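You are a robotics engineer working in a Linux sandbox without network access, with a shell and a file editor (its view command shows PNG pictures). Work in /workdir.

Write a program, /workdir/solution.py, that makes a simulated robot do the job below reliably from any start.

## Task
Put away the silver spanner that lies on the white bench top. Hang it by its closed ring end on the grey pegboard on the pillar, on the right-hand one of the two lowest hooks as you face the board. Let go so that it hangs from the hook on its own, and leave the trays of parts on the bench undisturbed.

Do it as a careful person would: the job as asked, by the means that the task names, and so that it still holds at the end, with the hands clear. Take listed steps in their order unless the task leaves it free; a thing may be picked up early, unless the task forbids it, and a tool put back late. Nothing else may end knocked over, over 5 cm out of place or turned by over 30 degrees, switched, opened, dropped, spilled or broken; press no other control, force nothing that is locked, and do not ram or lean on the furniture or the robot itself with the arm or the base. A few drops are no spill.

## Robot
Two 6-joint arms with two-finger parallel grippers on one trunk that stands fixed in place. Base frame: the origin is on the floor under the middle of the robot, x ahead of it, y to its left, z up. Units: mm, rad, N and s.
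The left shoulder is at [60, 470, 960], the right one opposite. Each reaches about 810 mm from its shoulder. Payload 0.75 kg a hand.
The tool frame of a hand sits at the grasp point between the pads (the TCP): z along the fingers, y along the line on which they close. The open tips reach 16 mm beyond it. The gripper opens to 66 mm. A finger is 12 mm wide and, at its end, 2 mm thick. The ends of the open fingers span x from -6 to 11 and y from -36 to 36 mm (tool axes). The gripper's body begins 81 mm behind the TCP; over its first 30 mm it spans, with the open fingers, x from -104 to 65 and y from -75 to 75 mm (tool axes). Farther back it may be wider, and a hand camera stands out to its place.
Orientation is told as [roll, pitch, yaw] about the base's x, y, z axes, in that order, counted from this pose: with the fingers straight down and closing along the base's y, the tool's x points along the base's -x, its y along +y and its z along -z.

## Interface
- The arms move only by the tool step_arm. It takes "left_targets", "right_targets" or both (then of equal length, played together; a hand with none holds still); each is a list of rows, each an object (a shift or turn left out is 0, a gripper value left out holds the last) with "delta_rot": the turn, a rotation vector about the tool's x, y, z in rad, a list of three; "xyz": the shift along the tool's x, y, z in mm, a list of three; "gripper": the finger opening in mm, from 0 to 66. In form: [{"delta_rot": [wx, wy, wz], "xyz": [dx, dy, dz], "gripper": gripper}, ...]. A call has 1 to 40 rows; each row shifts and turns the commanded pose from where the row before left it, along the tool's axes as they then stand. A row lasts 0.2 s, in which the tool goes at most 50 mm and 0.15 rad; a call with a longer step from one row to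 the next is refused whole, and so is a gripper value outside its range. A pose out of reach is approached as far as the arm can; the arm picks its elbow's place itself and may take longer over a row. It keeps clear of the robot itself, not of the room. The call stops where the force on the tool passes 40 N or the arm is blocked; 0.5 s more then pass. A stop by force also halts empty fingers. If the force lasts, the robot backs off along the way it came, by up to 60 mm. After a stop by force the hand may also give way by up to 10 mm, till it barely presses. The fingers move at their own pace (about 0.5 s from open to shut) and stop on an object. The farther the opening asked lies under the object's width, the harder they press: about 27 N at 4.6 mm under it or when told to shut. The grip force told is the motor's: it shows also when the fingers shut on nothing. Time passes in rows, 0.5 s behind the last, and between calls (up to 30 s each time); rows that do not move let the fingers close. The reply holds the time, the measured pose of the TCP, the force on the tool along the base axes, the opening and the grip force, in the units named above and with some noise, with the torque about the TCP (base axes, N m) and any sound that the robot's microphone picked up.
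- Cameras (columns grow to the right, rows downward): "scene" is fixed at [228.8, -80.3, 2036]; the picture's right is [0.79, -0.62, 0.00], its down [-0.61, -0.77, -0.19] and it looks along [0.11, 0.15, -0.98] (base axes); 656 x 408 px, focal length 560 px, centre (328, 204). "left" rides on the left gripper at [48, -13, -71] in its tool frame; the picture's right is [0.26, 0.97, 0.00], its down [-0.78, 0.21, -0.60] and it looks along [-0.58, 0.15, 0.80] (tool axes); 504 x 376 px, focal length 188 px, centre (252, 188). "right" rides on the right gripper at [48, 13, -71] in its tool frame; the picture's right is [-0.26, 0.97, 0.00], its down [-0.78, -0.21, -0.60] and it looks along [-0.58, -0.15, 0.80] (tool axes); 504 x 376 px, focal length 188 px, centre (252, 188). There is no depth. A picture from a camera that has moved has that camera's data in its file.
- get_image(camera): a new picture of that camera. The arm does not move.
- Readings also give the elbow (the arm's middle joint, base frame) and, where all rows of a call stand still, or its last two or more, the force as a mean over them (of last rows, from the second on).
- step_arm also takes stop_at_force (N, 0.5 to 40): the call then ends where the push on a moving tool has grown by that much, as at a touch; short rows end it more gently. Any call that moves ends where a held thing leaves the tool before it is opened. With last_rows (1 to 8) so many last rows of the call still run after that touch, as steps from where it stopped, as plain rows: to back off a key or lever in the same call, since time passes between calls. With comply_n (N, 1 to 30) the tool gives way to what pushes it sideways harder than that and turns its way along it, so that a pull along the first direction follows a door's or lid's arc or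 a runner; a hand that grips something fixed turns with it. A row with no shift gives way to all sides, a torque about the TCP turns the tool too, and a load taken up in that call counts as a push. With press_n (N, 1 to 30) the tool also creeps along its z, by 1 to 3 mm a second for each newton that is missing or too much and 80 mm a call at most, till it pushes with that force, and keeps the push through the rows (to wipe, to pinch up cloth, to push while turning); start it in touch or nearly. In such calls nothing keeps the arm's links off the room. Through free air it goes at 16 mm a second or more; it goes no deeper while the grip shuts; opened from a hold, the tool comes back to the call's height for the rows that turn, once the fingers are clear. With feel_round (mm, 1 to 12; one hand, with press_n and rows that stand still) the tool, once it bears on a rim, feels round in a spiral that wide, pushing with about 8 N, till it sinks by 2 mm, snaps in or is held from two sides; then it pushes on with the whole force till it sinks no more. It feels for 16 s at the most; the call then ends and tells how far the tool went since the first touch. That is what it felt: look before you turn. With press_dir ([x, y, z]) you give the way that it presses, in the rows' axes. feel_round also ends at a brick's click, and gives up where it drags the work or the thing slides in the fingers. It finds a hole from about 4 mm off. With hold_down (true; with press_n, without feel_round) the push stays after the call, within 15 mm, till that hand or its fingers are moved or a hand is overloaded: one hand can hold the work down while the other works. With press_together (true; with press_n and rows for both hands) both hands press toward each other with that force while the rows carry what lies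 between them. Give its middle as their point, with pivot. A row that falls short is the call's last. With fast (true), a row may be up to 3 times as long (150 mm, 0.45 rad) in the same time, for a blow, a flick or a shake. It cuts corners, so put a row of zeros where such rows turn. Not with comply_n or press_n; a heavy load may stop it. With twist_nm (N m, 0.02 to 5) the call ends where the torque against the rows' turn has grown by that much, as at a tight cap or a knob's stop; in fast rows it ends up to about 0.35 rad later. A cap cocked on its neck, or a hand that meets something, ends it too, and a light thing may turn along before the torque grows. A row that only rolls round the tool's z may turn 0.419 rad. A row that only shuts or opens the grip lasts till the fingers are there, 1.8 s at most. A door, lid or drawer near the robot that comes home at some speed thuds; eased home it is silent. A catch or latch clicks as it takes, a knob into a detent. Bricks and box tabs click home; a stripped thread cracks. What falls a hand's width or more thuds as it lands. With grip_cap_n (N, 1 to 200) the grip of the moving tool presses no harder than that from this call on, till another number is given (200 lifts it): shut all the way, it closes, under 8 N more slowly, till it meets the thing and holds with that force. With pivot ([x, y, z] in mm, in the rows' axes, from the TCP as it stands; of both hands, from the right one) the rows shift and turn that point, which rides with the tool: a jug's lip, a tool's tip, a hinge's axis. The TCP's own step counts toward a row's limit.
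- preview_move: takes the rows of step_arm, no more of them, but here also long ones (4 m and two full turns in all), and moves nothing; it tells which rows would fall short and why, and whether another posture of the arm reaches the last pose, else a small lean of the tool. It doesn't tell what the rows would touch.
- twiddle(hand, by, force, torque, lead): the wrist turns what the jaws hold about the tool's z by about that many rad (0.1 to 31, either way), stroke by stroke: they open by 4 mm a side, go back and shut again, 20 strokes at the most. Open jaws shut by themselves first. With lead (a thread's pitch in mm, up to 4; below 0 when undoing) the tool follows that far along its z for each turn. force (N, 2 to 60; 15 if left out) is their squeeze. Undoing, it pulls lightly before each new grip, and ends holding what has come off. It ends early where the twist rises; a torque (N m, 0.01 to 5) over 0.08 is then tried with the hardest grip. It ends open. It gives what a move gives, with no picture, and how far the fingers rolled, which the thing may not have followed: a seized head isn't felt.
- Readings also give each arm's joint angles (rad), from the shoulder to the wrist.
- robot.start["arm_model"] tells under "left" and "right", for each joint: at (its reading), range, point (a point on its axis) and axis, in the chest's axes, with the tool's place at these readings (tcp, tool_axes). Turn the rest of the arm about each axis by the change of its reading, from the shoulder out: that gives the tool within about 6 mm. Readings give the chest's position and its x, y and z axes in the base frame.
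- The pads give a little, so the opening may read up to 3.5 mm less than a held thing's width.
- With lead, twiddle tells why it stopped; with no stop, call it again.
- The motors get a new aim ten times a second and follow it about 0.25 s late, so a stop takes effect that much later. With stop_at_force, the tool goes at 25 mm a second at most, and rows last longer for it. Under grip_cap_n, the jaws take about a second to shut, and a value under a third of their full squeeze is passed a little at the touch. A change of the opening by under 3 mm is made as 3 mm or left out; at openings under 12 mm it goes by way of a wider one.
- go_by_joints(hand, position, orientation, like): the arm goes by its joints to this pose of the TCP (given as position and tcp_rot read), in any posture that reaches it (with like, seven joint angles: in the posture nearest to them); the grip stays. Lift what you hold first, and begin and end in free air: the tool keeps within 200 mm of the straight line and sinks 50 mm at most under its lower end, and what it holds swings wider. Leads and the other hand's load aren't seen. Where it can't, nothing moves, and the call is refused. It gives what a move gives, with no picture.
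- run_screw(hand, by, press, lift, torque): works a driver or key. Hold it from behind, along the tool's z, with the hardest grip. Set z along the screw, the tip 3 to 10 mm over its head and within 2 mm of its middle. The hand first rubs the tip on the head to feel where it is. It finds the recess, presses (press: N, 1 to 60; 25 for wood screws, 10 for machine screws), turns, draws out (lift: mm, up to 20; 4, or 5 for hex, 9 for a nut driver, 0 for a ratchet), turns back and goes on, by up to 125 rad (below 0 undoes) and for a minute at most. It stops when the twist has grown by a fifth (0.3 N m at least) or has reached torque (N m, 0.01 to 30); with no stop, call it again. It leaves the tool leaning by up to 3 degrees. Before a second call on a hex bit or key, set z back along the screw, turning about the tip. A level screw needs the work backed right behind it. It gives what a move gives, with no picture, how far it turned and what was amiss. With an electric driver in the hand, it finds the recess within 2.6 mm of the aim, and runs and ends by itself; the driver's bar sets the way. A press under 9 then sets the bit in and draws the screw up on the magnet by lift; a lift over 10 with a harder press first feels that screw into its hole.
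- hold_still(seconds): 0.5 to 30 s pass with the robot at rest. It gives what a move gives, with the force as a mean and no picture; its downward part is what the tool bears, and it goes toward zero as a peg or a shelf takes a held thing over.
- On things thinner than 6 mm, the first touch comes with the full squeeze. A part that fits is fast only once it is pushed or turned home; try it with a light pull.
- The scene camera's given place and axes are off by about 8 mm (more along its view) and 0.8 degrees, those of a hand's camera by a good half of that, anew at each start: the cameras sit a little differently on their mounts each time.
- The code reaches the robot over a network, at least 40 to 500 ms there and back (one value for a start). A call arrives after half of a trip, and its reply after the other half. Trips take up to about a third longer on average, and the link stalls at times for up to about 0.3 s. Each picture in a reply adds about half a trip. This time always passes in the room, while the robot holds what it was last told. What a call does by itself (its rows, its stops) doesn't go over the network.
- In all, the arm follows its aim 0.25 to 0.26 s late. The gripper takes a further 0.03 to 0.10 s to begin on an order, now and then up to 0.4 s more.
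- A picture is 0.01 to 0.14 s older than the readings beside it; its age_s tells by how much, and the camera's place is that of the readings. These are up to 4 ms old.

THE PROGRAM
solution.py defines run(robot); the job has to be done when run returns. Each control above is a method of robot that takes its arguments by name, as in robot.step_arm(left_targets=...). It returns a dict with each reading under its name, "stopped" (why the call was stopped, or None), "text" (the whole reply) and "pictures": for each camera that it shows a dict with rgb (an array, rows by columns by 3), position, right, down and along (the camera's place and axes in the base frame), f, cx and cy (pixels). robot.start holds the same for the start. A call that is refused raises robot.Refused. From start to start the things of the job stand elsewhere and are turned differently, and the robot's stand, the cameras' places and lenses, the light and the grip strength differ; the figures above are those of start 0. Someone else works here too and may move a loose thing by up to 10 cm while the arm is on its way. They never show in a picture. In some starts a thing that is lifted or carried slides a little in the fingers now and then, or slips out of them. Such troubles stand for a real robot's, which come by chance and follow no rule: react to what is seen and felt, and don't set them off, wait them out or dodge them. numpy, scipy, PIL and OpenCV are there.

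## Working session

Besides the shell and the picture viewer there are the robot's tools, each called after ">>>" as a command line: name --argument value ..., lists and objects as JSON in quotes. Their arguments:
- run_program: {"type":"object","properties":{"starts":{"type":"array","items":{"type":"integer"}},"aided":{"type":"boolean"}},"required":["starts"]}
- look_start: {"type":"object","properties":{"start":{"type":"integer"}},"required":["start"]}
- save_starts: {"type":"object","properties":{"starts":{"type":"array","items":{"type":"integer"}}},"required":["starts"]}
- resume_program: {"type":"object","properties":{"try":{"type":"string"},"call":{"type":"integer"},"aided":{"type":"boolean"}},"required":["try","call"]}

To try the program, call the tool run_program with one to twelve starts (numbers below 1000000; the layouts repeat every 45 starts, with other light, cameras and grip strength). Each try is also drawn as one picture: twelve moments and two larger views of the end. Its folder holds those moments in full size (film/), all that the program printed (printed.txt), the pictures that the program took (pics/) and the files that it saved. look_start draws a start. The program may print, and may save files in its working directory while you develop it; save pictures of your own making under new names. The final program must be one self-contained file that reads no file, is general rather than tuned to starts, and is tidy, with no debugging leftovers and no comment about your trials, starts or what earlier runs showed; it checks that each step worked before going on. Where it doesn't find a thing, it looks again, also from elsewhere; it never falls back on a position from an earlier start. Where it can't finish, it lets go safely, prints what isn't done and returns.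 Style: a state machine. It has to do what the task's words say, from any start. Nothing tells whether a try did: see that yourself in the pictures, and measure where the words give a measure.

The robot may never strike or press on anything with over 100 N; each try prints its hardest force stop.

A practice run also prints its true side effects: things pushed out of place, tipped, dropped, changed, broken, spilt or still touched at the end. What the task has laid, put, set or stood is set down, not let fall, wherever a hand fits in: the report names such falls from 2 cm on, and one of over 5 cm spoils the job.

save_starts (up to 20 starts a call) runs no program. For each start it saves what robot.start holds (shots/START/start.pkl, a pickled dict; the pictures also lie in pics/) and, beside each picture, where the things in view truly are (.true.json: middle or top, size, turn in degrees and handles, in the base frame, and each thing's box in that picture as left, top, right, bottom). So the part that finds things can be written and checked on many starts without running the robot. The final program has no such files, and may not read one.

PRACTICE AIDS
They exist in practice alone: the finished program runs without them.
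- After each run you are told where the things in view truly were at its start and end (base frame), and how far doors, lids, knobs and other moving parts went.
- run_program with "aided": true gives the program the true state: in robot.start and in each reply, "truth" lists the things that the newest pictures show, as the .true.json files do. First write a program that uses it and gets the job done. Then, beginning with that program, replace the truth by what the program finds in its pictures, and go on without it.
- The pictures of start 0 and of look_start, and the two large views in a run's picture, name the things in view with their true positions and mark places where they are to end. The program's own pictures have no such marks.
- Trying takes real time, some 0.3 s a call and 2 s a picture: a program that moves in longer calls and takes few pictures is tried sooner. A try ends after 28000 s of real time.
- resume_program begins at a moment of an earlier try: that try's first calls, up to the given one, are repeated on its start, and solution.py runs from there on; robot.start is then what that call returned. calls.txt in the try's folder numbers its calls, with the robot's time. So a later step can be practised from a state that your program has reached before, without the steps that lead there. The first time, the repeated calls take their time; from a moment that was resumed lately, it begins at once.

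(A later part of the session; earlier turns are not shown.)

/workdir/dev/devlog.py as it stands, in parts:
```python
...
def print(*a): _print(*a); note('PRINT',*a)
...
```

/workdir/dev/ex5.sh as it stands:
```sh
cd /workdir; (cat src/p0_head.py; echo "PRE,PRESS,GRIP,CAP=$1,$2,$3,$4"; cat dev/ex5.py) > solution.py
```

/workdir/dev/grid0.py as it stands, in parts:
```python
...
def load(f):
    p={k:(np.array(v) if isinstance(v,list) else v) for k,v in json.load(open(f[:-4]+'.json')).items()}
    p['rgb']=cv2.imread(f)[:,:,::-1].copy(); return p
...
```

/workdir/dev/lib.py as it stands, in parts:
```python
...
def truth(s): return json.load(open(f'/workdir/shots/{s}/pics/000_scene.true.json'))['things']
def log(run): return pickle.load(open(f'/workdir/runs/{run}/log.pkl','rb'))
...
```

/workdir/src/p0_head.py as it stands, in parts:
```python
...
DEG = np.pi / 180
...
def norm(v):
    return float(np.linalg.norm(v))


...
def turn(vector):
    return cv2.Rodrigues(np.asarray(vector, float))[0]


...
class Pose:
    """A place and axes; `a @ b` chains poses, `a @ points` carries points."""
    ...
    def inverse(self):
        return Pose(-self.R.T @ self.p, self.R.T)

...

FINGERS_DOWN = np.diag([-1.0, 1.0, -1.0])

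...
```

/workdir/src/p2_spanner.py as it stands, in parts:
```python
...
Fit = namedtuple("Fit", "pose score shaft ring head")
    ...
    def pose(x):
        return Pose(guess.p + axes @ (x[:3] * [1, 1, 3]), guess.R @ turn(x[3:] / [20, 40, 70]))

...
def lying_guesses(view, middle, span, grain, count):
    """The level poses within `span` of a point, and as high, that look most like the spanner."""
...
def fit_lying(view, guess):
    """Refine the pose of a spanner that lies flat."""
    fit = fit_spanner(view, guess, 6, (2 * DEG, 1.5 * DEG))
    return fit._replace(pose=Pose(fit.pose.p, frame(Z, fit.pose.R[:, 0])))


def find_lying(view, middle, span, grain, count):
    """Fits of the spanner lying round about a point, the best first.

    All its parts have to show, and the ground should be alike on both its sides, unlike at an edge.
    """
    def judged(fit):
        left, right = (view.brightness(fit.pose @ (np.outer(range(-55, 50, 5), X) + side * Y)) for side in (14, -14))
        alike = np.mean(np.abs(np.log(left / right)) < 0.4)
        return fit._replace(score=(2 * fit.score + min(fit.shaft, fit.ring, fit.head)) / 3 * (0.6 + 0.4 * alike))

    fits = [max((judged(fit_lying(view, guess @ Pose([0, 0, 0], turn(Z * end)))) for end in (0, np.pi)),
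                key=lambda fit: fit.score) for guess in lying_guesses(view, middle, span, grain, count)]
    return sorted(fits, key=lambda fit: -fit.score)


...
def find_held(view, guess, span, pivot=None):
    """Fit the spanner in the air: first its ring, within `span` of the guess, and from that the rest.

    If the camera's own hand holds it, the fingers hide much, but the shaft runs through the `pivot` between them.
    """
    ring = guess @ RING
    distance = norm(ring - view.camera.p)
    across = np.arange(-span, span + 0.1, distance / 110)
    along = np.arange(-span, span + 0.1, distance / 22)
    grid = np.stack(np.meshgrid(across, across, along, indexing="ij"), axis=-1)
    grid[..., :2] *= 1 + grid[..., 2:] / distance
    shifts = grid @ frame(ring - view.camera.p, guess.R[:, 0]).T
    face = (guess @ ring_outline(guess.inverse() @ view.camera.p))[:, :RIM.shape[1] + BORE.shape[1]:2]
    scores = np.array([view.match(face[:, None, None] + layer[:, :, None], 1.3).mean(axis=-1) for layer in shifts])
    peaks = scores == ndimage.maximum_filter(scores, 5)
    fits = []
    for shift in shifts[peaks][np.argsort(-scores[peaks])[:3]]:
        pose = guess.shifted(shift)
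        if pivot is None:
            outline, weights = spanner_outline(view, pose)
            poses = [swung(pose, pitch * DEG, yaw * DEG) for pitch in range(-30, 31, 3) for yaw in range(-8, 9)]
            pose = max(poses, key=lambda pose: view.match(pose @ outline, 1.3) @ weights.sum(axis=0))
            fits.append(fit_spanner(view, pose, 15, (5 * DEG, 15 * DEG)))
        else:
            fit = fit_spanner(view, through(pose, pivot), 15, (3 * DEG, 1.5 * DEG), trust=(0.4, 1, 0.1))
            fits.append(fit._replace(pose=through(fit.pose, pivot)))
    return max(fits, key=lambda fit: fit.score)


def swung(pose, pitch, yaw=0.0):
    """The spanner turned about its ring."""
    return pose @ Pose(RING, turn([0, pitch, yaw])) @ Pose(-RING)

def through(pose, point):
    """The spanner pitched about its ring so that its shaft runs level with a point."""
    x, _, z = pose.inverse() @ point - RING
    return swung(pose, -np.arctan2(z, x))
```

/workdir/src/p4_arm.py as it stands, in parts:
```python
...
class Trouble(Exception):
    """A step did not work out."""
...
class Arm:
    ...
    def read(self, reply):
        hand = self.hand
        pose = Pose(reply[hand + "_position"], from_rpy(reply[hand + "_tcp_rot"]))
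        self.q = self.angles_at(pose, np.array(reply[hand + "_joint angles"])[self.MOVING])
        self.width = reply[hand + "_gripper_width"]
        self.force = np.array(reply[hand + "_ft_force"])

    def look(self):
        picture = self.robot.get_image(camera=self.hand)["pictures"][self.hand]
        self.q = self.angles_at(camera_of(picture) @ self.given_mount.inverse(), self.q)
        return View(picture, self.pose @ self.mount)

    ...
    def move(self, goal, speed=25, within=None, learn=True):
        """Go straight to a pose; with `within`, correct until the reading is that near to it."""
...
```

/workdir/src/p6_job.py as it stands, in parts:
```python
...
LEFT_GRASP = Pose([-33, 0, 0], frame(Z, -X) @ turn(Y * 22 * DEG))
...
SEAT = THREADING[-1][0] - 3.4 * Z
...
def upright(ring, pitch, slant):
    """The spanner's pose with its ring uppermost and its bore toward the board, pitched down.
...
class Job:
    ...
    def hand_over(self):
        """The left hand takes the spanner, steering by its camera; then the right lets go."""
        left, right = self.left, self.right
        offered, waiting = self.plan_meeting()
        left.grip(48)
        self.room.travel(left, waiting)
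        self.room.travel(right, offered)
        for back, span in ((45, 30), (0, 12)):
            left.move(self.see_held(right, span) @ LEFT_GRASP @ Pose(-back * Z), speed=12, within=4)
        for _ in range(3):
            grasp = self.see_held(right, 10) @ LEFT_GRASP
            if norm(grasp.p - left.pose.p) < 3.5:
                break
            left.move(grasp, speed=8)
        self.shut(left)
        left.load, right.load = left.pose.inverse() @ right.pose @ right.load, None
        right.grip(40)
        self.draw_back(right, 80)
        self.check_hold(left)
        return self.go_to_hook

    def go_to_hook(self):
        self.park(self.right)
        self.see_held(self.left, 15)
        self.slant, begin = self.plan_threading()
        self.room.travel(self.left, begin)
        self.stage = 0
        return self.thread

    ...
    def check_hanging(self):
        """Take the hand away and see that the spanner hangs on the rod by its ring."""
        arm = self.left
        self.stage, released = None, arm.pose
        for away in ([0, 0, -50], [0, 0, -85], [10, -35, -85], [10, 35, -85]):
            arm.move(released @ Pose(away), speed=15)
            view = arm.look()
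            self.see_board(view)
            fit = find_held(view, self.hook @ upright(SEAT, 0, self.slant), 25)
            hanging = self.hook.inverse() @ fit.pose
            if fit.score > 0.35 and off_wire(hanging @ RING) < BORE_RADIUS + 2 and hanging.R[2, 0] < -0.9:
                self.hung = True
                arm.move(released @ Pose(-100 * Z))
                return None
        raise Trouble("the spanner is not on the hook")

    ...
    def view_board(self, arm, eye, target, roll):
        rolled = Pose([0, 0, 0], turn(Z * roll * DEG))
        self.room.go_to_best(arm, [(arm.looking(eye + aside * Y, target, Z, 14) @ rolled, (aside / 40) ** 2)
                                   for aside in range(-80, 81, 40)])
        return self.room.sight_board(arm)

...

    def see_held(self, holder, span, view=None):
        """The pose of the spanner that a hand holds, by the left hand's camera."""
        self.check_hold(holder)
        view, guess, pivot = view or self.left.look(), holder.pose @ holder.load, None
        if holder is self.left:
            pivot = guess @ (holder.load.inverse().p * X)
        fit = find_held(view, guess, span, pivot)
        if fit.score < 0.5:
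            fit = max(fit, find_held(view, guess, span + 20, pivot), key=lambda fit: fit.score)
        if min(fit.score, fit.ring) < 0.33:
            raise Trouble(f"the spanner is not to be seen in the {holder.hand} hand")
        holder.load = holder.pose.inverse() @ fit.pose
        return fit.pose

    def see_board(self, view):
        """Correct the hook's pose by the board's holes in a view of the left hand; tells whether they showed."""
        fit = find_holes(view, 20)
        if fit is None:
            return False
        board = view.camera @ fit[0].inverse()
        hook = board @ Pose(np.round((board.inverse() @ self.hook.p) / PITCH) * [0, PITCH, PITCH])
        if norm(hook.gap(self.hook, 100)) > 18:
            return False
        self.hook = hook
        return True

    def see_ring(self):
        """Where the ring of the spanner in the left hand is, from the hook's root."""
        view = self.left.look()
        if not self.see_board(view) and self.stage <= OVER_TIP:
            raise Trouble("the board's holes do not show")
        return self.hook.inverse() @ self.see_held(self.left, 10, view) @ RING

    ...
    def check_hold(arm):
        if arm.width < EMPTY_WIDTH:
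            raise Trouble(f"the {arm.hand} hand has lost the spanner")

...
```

View /workdir/v/a.png

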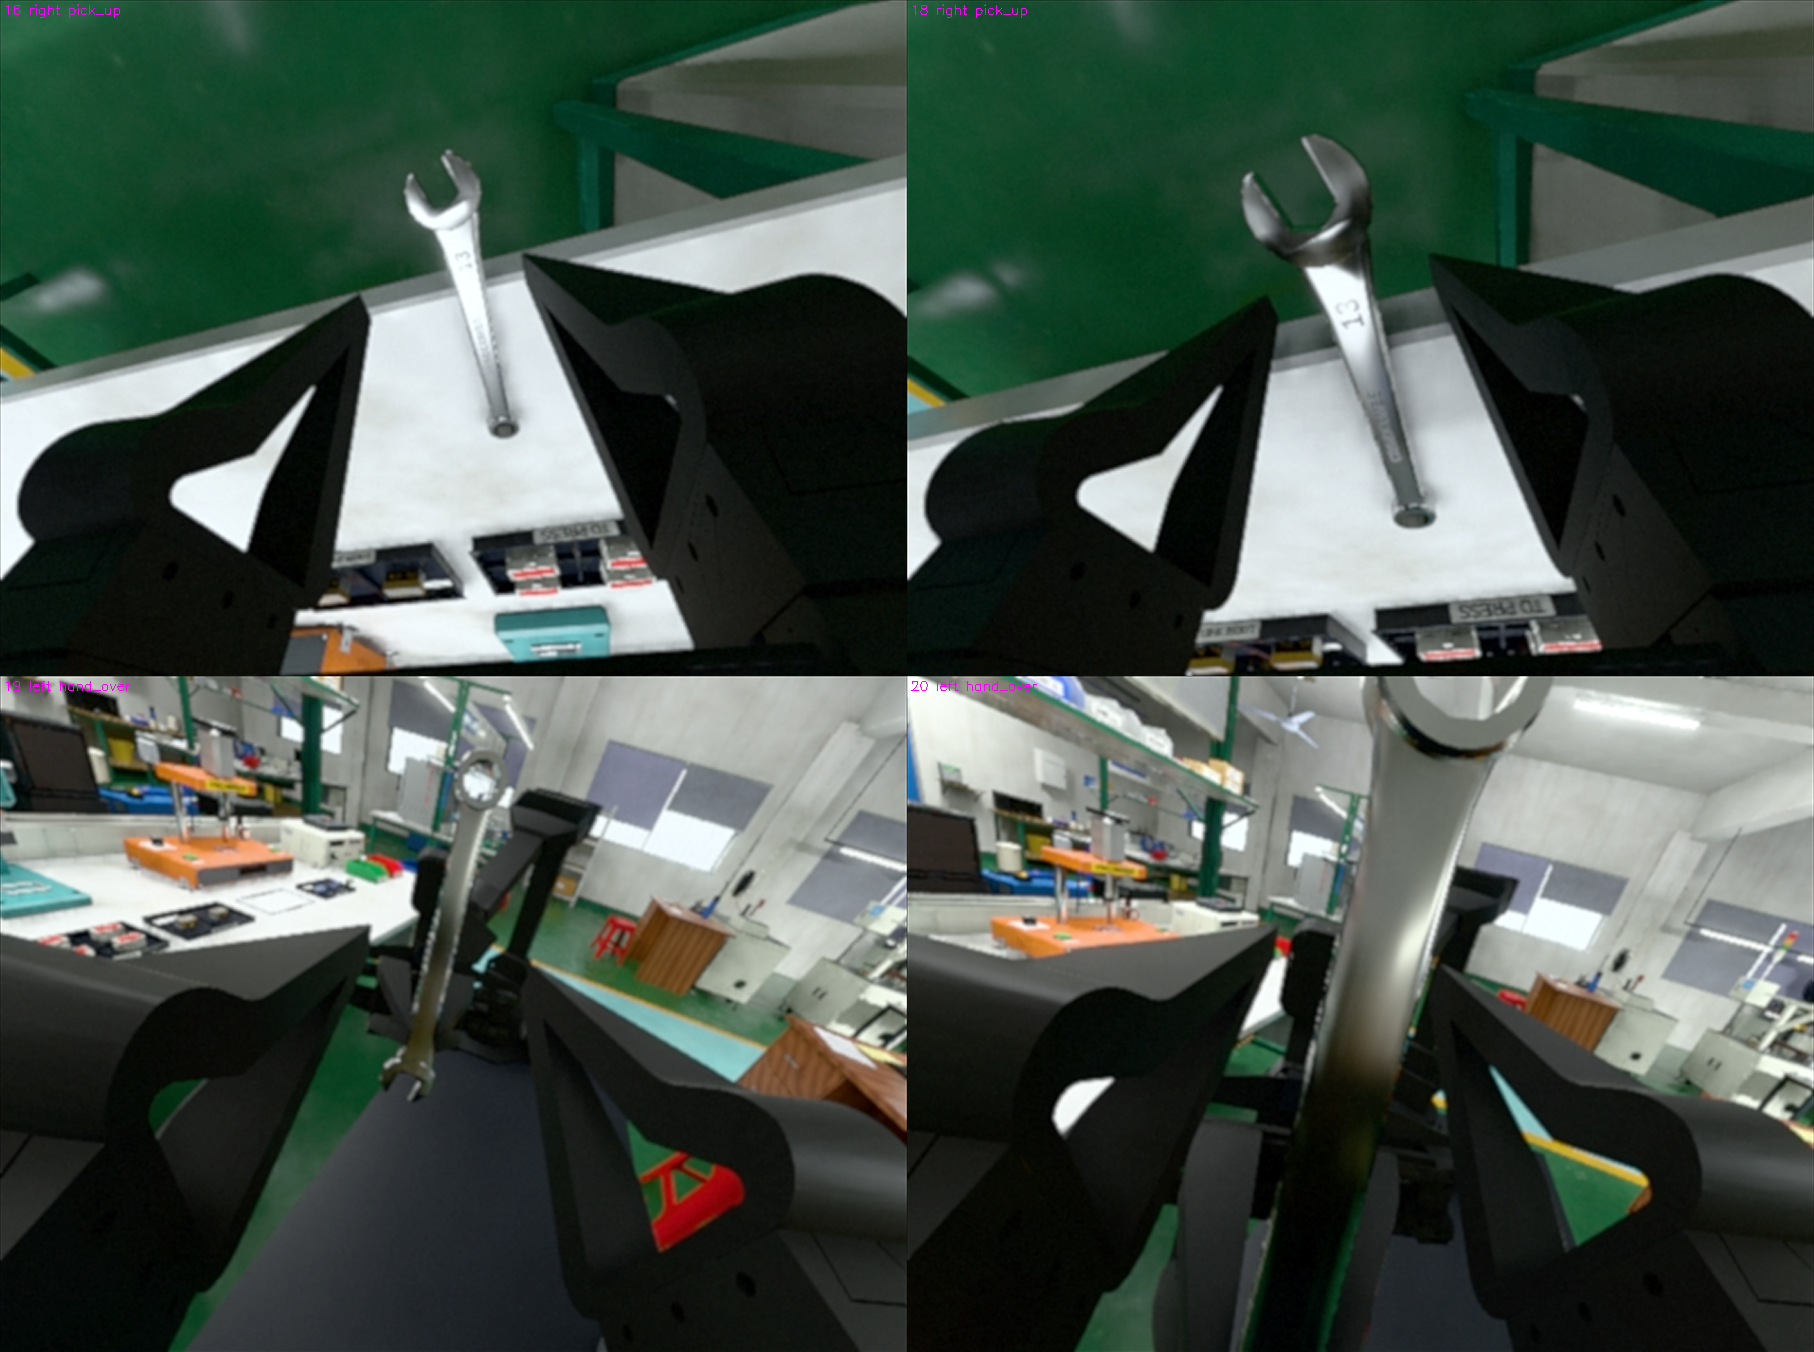

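View /workdir/v/m.png

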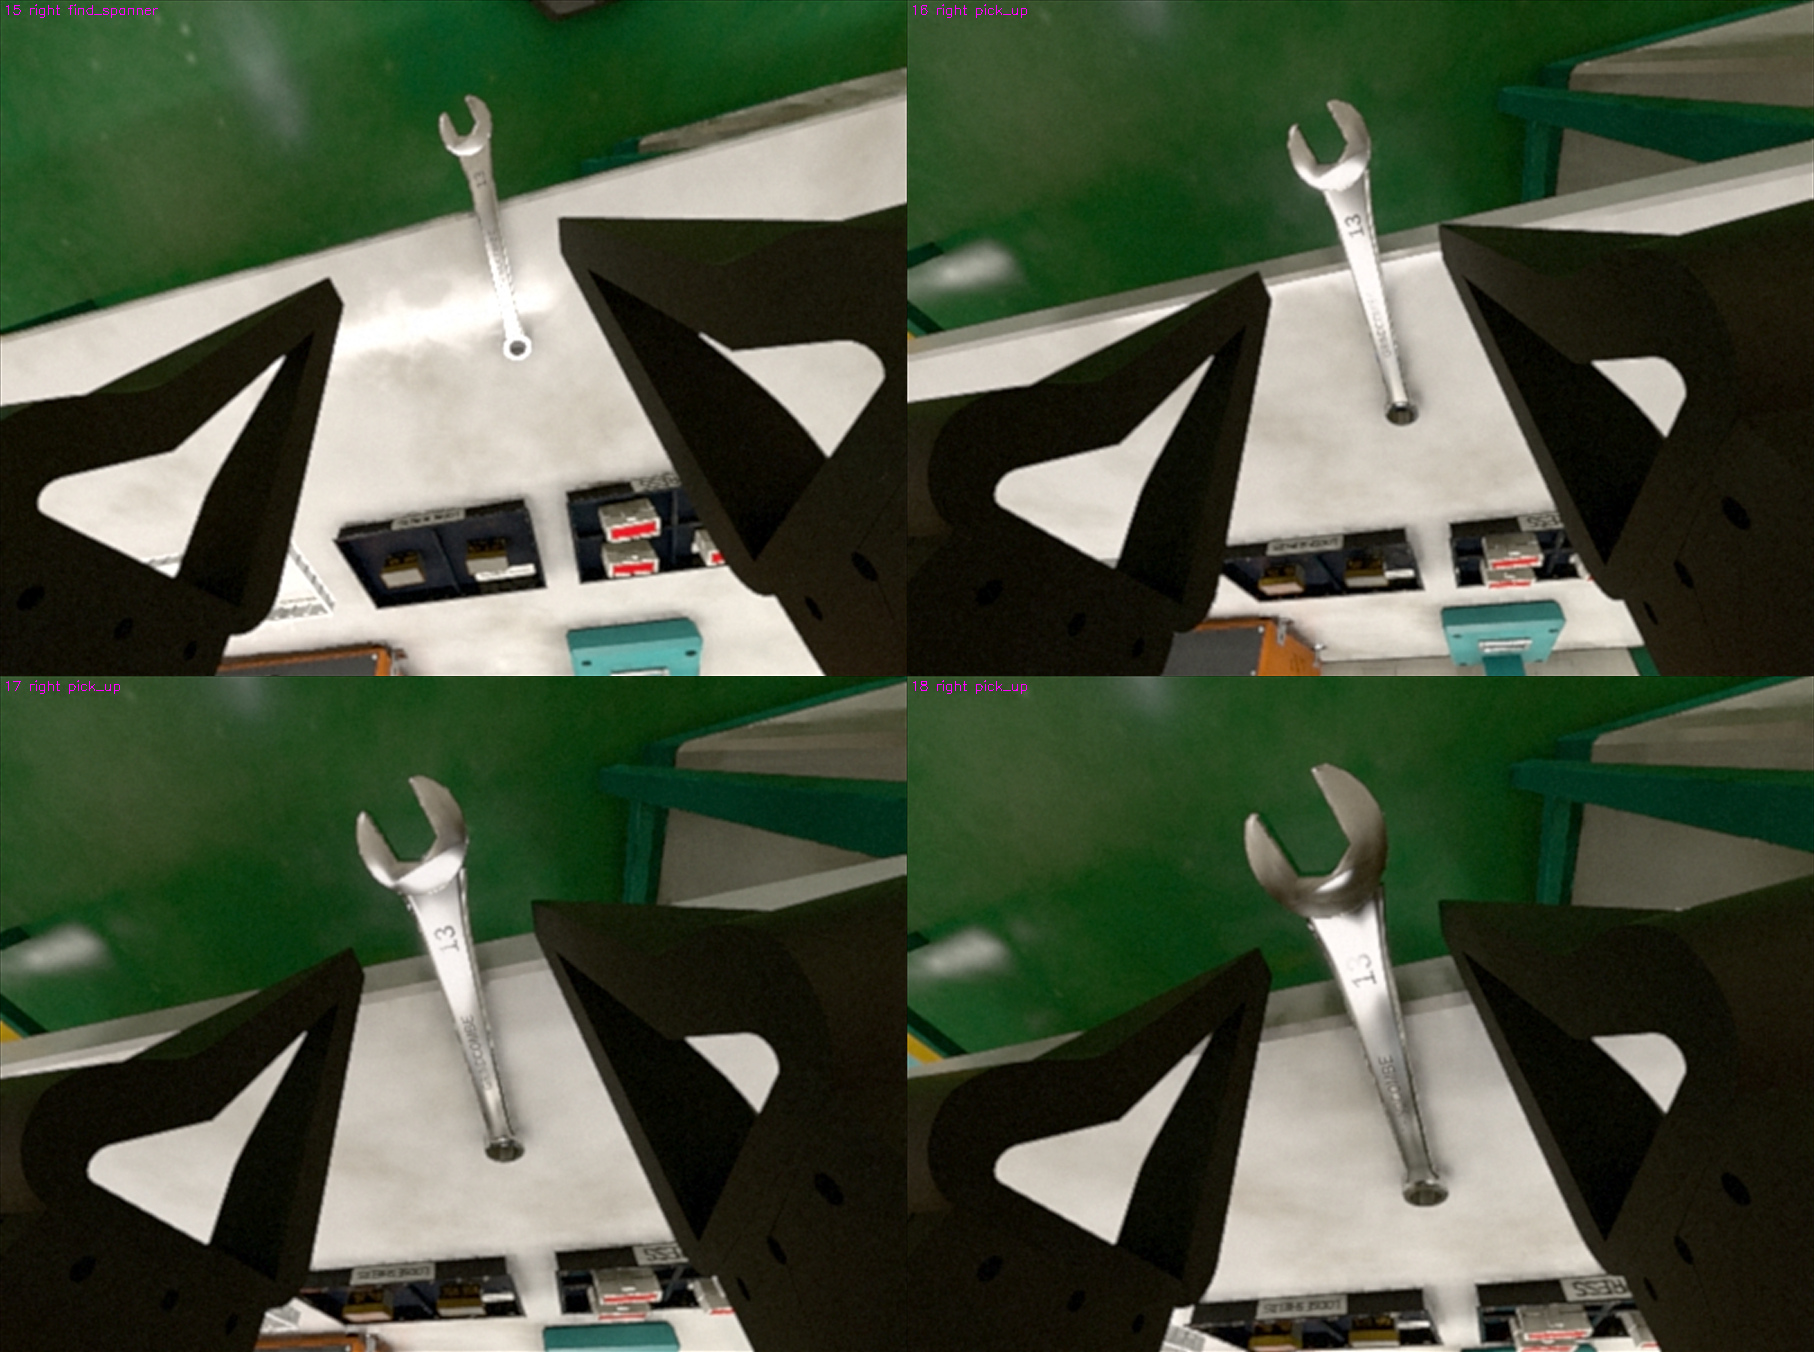

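```bash
cd /workdir && for d in runs/037* runs/038*; do echo $d; awk '/== hand_over/{f=1} f&&/look|find_held|grip left 0/{print} /== go_to_hook/{exit}' $d/log.txt | head -7 | cut -c1-200; done; python3 - <<'E'
exec(open('/workdir/dev/lib.py').read())
L=log('038_start21'); print(L[19]['sp'], L[19]['load'])
E
```

```text
runs/037_start10
[254] look 20 left hand_over [91.0, 4.0, 1165.0] 115.0 101
[254]    find_held [  88.4   -0.3 1167. ] 116 [0.45 0.6  0.37 0.4 ] ring off [-6.2  9.3  3.5] ang 8.32
[254]    find_held [  88.5   -0.4 1167. ] 116 [0.45 0.6  0.37 0.4 ] ring off [-6.1  9.1  3.5] ang 8.24
[258] look 21 left hand_over [91.0, 3.0, 1164.0] 115.0 101
[258]    find_held [  90.2   -4.7 1165.1] 113 [0.47 0.46 0.39 0.54] ring off [ 3.1 -9.6 -3.2] ang 4.61
[258]    find_held [  88.8   -0.1 1164.7] 114 [0.51 0.52 0.45 0.55] ring off [-0.2  0.4 -2.2] ang 0.64
[262] look 22 left hand_over [90.0, 3.0, 1163.0] 116.0 101
runs/037_start7
[199] look 19 left hand_over [93.0, 14.0, 1175.0] 106.0 97
[199]    find_held [  84.5    5.  1173.9] 108 [0.49 0.53 0.44 0.5 ] ring off [-11.1  18.8   8.4] ang 12.42
[199]    find_held [  84.4    5.1 1173.9] 108 [0.49 0.53 0.44 0.5 ] ring off [-11.2  19.    8.4] ang 12.53
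[204] look 20 left hand_over [93.0, 14.0, 1173.0] 107.0 97
[204]    find_held [  85.5    4.9 1171.1] 107 [0.61 0.57 0.59 0.66] ring off [ 1.3 -1.2 -2.9] ang 0.91
[207] look 21 left hand_over [93.0, 14.0, 1173.0] 107.0 97
[207]    find_held [  86.5    4.6 1169.9] 108 [0.64 0.52 0.66 0.74] ring off [ 0.9  0.2 -1.2] ang 0.45
runs/038_start18
[215] look 20 left hand_over [95.0, -6.0, 1177.0] 106.0 109
[215]    find_held [  92.1   -7.4 1171.1] 107 [0.5  0.66 0.43 0.41] ring off [ -1.1 -10.6   1.5] ang 2.22
[218] look 21 left hand_over [95.0, -6.0, 1176.0] 106.0 109
[218]    find_held [  92.5   -7.8 1169.2] 107 [0.52 0.62 0.43 0.52] ring off [-0.1  2.1 -0.9] ang 2.17
[221] look 22 left hand_over [95.0, -6.0, 1175.0] 107.0 109
[221]    find_held [  93.1   -7.3 1168.2] 108 [0.58 0.48 0.58 0.67] ring off [ 0.6  1.2 -0.8] ang 1.45
[223] look 23 left hand_over [95.0, -6.0, 1175.0] 107.0 109
runs/038_start20
[206] look 19 left hand_over [85.0, 3.0, 1175.0] 109.0 107
[206]    find_held [  90.2    2.2 1174.7] 109 [0.52 0.66 0.43 0.47] ring off [-1.2  2.7  5.2] ang 2.0
[209] look 20 left hand_over [85.0, 3.0, 1174.0] 110.0 107
[209]    find_held [  89.9    2.8 1172.6] 109 [0.54 0.62 0.46 0.53] ring off [-1.   3.2 -1.2] ang 2.07
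[212] look 21 left hand_over [85.0, 3.0, 1173.0] 110.0 107
[212]    find_held [  89.4    2.  1171.7] 110 [0.58 0.53 0.56 0.66] ring off [-0.2 -1.1 -1. ] ang 1.11
[214]    grip left 0 10.1
runs/038_start21
[195] look 19 left hand_over [87.0, 5.0, 1177.0] 106.0 102
[195]    find_held [  91.1   -8.1 1183.4] 107 [0.43 0.59 0.41 0.28] ring off [  3.8 -21.4   5.1] ang 10.82
[195]    find_held [ 110.6  -84.3 1173.2] 117 [0.45 0.57 0.47 0.31] ring off [ 16.3 -68.7   5.1] ang 12.86
[200] look 20 left hand_over [87.0, 4.0, 1177.0] 106.0 102
[200]    find_held [ 102.9  -58.9 1185.5] 109 [0.26 0.35 0.09 0.34] ring off [-1.4  3.1  5.6] ang 18.13
[200]    find_held [ 131.3 -104.7 1142.3] -82 [0.28 0.39 0.2  0.26] ring off [ 14.3   3.  -31.7] ang 18.19
[213] look 21 left hand_over [113.0, 87.0, 1190.0] 161.0 114
runs/038_start29
[229] look 20 left hand_over [90.0, 3.0, 1167.0] 111.0 112
[229]    find_held [  88.     2.9 1168.4] 111 [0.48 0.64 0.43 0.35] ring off [-1.7  1.2 -3.3] ang 2.21
[229]    find_held [  88.     3.  1168.4] 111 [0.48 0.64 0.43 0.35] ring off [-1.7  1.2 -3.3] ang 2.14
[232] look 21 left hand_over [90.0, 3.0, 1168.0] 110.0 112
[232]    find_held [  88.4    0.2 1169.5] 111 [0.49 0.6  0.46 0.41] ring off [ 1.  -4.2  0.5] ang 1.49
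[232]    find_held [  87.9    2.7 1168.7] 111 [0.5  0.6  0.48 0.42] ring off [-0.4  0.5  0.6] ang 0.87
[235] look 22 left hand_over [90.0, 4.0, 1168.0] 110.0 112
runs/038_start3
[196] look 19 left hand_over [93.0, 5.0, 1179.0] 105.0 103
[196]    find_held [  86.5    8.2 1181.1] 104 [0.47 0.64 0.44 0.34] ring off [-7.2 20.2  9.4] ang 8.79
[196]    find_held [  86.4    8.7 1180.8] 104 [0.47 0.64 0.44 0.34] ring off [-7.5 21.5  9.3] ang 9.43
[200] look 20 left hand_over [92.0, 5.0, 1179.0] 105.0 103
[200]    find_held [  87.     4.4 1183.7] 105 [0.51 0.58 0.47 0.48] ring off [  2.3 -10.    1.5] ang 4.54
[203] look 21 left hand_over [91.0, 4.0, 1179.0] 105.0 103
[203]    find_held [  86.     6.3 1181.2] 105 [0.57 0.49 0.56 0.65] ring off [-2.2  6.3 -1.4] ang 3.61
runs/038_start5
[244] look 20 left hand_over [81.0, 16.0, 1162.0] 107.0 95
[244]    find_held [  82.5    9.5 1164.1] 104 [0.53 0.53 0.54 0.52] ring off [-11.2  23.8   0.9] ang 12.42
[248] look 21 left hand_over [80.0, 16.0, 1161.0] 108.0 95
[248]    find_held [  81.6   11.4 1163.1] 109 [0.59 0.49 0.64 0.64] ring off [-0.8  4.1 -0.8] ang 6.39
[251] look 22 left hand_over [80.0, 16.0, 1161.0] 109.0 95
[251]    find_held [  80.7   11.3 1160.6] 111 [0.64 0.56 0.73 0.63] ring off [-1.   1.1 -2.4] ang 2.63
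[253]    grip left 0 10.4
runs/038_start8
[205] look 19 left hand_over [98.0, 3.0, 1166.0] 111.0 112
[205]    find_held [  92.9    2.  1175.9] 110 [0.55 0.66 0.53 0.48] ring off [ 2.2 -2.4  4.4] ang 4.14
[208] look 20 left hand_over [98.0, 3.0, 1167.0] 111.0 112
[208]    find_held [  93.7    3.5 1173.8] 110 [0.55 0.61 0.49 0.54] ring off [-0.3  4.6 -0.7] ang 3.0
[212] look 21 left hand_over [98.0, 4.0, 1167.0] 111.0 112
[212]    find_held [  93.8    3.1 1173.2] 110 [0.58 0.52 0.63 0.62] ring off [ 0.  -0.7 -0.7] ang 0.82
[214]    grip left 0 11.9
runs/038_start9
{'name': 'spanner', 'centre': [87.0, 5.0, 1177.0], 'size': [174.0, 30.0, 9.0], 'yaw': 106.0, 'tilt': 102, 'foot_top_z': [1091.0, 1263.0], 'handles': [[87.0, 5.0, 1177.0]]} None
```

View /workdir/runs/038_start9/film.png

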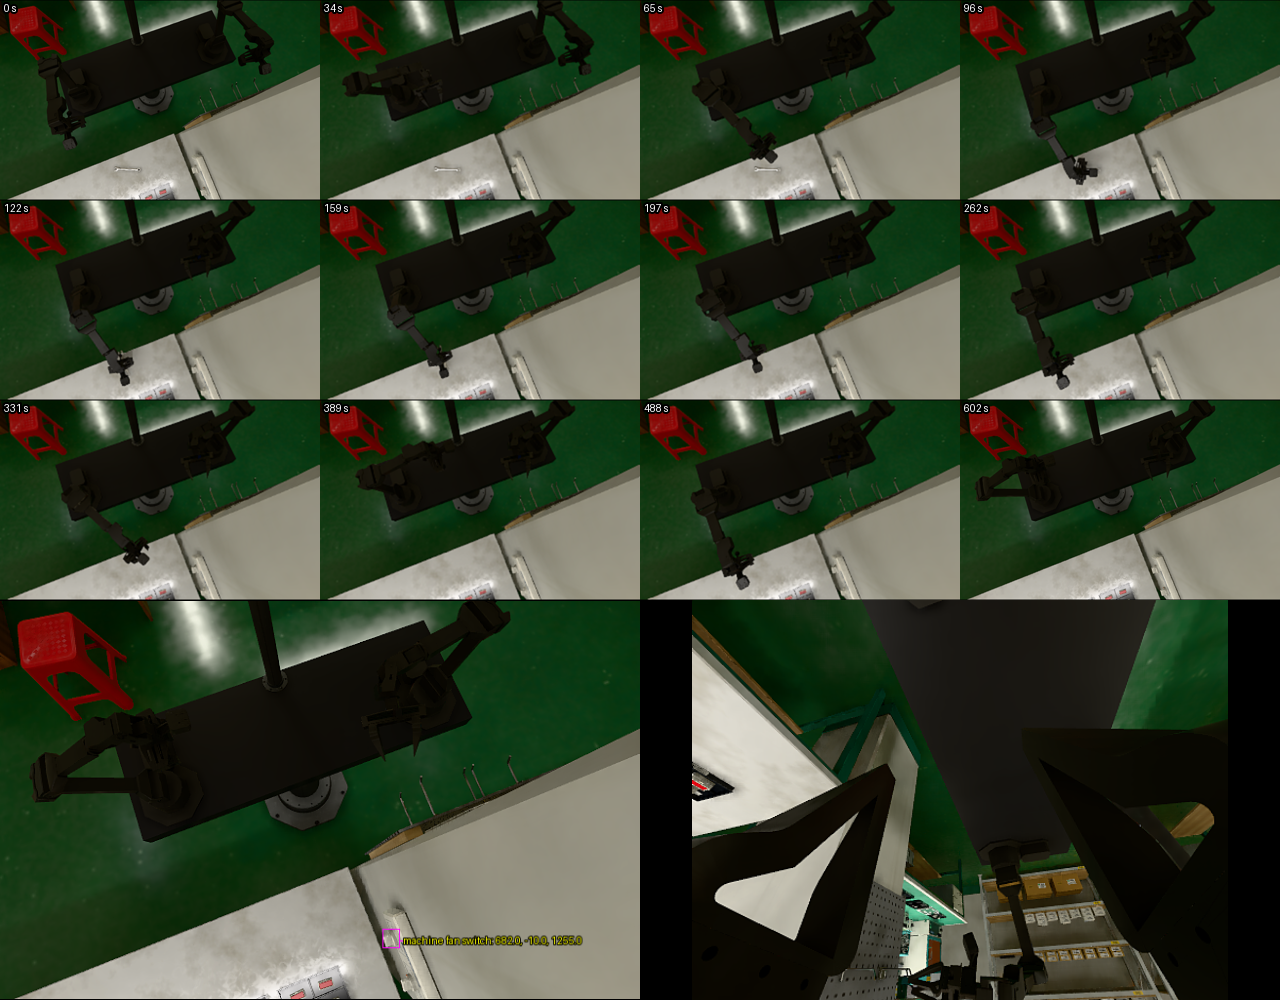

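```bash
cd /workdir && cp -r src bak/src3 && python3 - <<'E'
import re
p='src/p2_spanner.py'; s=open(p).read()
s=s.replace('''    """Fit the spanner in the air: first its ring, within `span` of the guess, and from that the rest.
''','''    """Fits of the spanner in the air: first of its ring, within `span` of the guess, and from that of the rest.
''')
s=s.replace('''            fits.append(fit._replace(pose=through(fit.pose, pivot)))
    return max(fits, key=lambda fit: fit.score)
''','''            fits.append(fit._replace(pose=through(fit.pose, pivot)))
    return fits


def best_of(fits):
    return max(fits, key=lambda fit: fit.score, default=Fit(None, 0, 0, 0, 0))
''')
s=s.replace('''    fits = [max((judged(fit_lying(view, guess @ Pose([0, 0, 0], turn(Z * end)))) for end in (0, np.pi)),
                key=lambda fit: fit.score) for guess in lying_guesses(view, middle, span, grain, count)]
''','''    fits = [best_of(judged(fit_lying(view, guess @ turned(Z * end))) for end in (0, np.pi))
            for guess in lying_guesses(view, middle, span, grain, count)]
''')
open(p,'w').write(s)

p='src/p0_head.py'; s=open(p).read()
s=s.replace('''FINGERS_DOWN = np''','''def turned(vector):
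    return Pose([0, 0, 0], turn(vector))


FINGERS_DOWN = np''')
open(p,'w').write(s)

p='src/p6_job.py'; s=open(p).read()
s=s.replace('''        rolled = Pose([0, 0, 0], turn(Z * roll * DEG))
''','''        rolled = turned(Z * roll * DEG)
''')
a=s.index('    def see_held(self'); b=s.index('    def see_board(self')
s=s[:a]+'''    def see_offered(self, span, sags=(0,)):
        """The pose of the spanner in the right hand, about whose pads it may have swung, by the left hand's camera."""
        right, view = self.right, self.left.look()
        fits = [fit for sag in sags for fit in find_held(view, right.pose @ turned(Y * sag * DEG) @ right.load, span)]
        return self.note_load(right, best_of(fit for fit in fits if norm((fit.pose.inverse() @ right.pose.p)[1:]) < 25))

    def see_held(self, view):
        """The pose of the spanner in the left hand."""
        left = self.left
        guess = left.pose @ left.load
        pivot = guess @ (left.load.inverse().p * X)
        fit = best_of(find_held(view, guess, 10, pivot))
        return self.note_load(left, fit if fit.score > 0.5 else best_of([fit, *find_held(view, guess, 30, pivot)]))

    def note_load(self, holder, fit):
        self.check_hold(holder)
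        if min(fit.score, fit.ring) < 0.33:
            raise Trouble(f"the spanner is not to be seen in the {holder.hand} hand")
        holder.load = holder.pose.inverse() @ fit.pose
        return fit.pose

'''+s[b:]
s=s.replace('''        for back, span in ((45, 30), (0, 12)):
            left.move(self.see_held(right, span) @ LEFT_GRASP @ Pose(-back * Z), speed=12, within=4)
        for _ in range(3):
            grasp = self.see_held(right, 10) @ LEFT_GRASP
''','''        left.move(self.see_offered(22, range(-30, 31, 10)) @ LEFT_GRASP @ Pose(-45 * Z), speed=12, within=4)
        left.move(self.see_offered(15) @ LEFT_GRASP, speed=12, within=4)
        for _ in range(3):
            grasp = self.see_offered(10) @ LEFT_GRASP
''')
s=s.replace("self.see_held(self.left, 15)","self.see_held(self.left.look())")
s=s.replace("self.see_held(self.left, 10, view)","self.see_held(view)")
s=s.replace('''            fit = find_held(view, self.hook @ upright(SEAT, 0, self.slant), 25)
''','''            fit = best_of(find_held(view, self.hook @ upright(SEAT, 0, self.slant), 25))
''')
open(p,'w').write(s)
E
cat dev/t6.py | head -60; python3 - <<'E'
exec(open('/workdir/dev/lib.py').read())
for s in range(30):
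    T={t['name']:t for t in truth(s)}
    sp=T.get('spanner'); hk=[t for n,t in T.items() if 'hook' in n]
    print(s, sp and (sp['centre'],sp['yaw']), [ (n) for n in T][:0], hk and hk[0]['centre'])
E
```

```text
# offline: planning over all layouts with a perfect arm
exec(open('dev/lib.py').read())
class Rb:
    Refused=KeyError
def fake_follow(self,path,learn=True):
    for q in path: MINC[0]=min(MINC[0],ROOM[0].clearance(self,q,False))
    ROWS[0]+=len(path); self.q=path[-1]
Arm.settle=lambda s:None; Arm.follow=fake_follow; Arm.grip=lambda s,w:None; Arm.look=lambda s:1
MINC=[0];ROWS=[0];ROOM=[0]
_route=Room.route
def route(s,a,g):
    t=time.time(); r=_route(s,a,g); OUT.append(f'{a.hand[0]}{len(r)}c{s.cost(a,g):.0f}'+(f'({time.time()-t:.0f}s)' if time.time()-t>1.5 else '')); return r
Room.route=route
cases=[(s,None) for s in map(int,sys.argv[1:])] or [(16,(229,141)),(16,(229,41)),(16,(279,91)),(16,(279,191)),(16,(229,191)),(0,(329,41)),(6,None),(13,None),(0,(479,41))]
for s,h in cases:
    rb=Rb(); rb.start=start(s); J=Job(rb); ROOM[0]=room=J.room; OUT=[]; ROWS[0]=0; MINC[0]=99
    T={t['name']:t for t in truth(s)}; h0=T['bottom right pegboard hook']['top']; sp=T['spanner']; h=h or h0
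    corner=np.array([h[0]+54,h[1]-75,1016.5])
    def sight(a): room.corner=corner; room.boxes=room.furniture(); return True
    room.sight_board=sight; J.hook=Pose(corner+[0,75,225.]); L,R=J.left,J.right
    try:
        J.find_board(); J.park(R)
        for eye, roll in (([-270, 250, 200], 0), ([-240, 180, 140], -25), ([-230, 130, 290], 20)): J.view_board(L,corner+eye,corner+[0,75,190],roll)
        OUT.append('|'); J.park(L); J.overlook(np.array([corner[0]+150,corner[1]-260,804]),380)
        J.lying=Pose(np.array(sp['centre'])+[h[0]-h0[0],h[1]-h0[1],0],turn(Z*sp['yaw']*DEG)); J.overlook(J.lying.p,220,J.lying.R[:,0])
        c,g,ab=J.plan_touch(R,J.grasps()); OUT.append(f'G{c:.0f}')
        if c>7:
            hd=J.pulling_way(); b=J.lying@(-4*Z)-28*hd; c,g,ab=J.plan_touch(R,[(tips_on(b,hd,l),(l/40)**2) for l in range(15,53,3)]); OUT.append(f'P{c:.0f}/{J.pulling_room():.0f}')
            J.lying=J.lying.shifted(min(120,J.pulling_room())*hd); c,g,ab=J.plan_touch(R,J.grasps()); OUT.append(f'G{c:.0f}')
        room.travel(R,ab); R.load=g.inverse()@J.lying
        o,w=J.plan_meeting(); room.travel(L,w); room.travel(R,o); L.move(R.pose@R.load@LEFT_GRASP); L.load=LEFT_GRASP.inverse(); R.load=None; J.draw_back(R,80); J.park(R)
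        OUT.append('|'); J.slant,b=J.plan_threading(); OUT.append(f's{J.slant}'); room.travel(L,b)
        for t in THREADING: L.move(J.tool_for(*t)); OUT.append(f'{L.strain(L.q):.0f}')
        L.load=None; L.move(L.pose@Pose(-100*Z)); OUT.append(f'{room.cost(L,L.q):.0f}')
    except Trouble as e: OUT.append('TROUBLE '+str(e))
    print(s,h[:2],' '.join(OUT),'rows',ROWS[0],flush=True)Traceback (most recent call last):
  File "<stdin>", line 5, in <module>
KeyError: 'centre'
```

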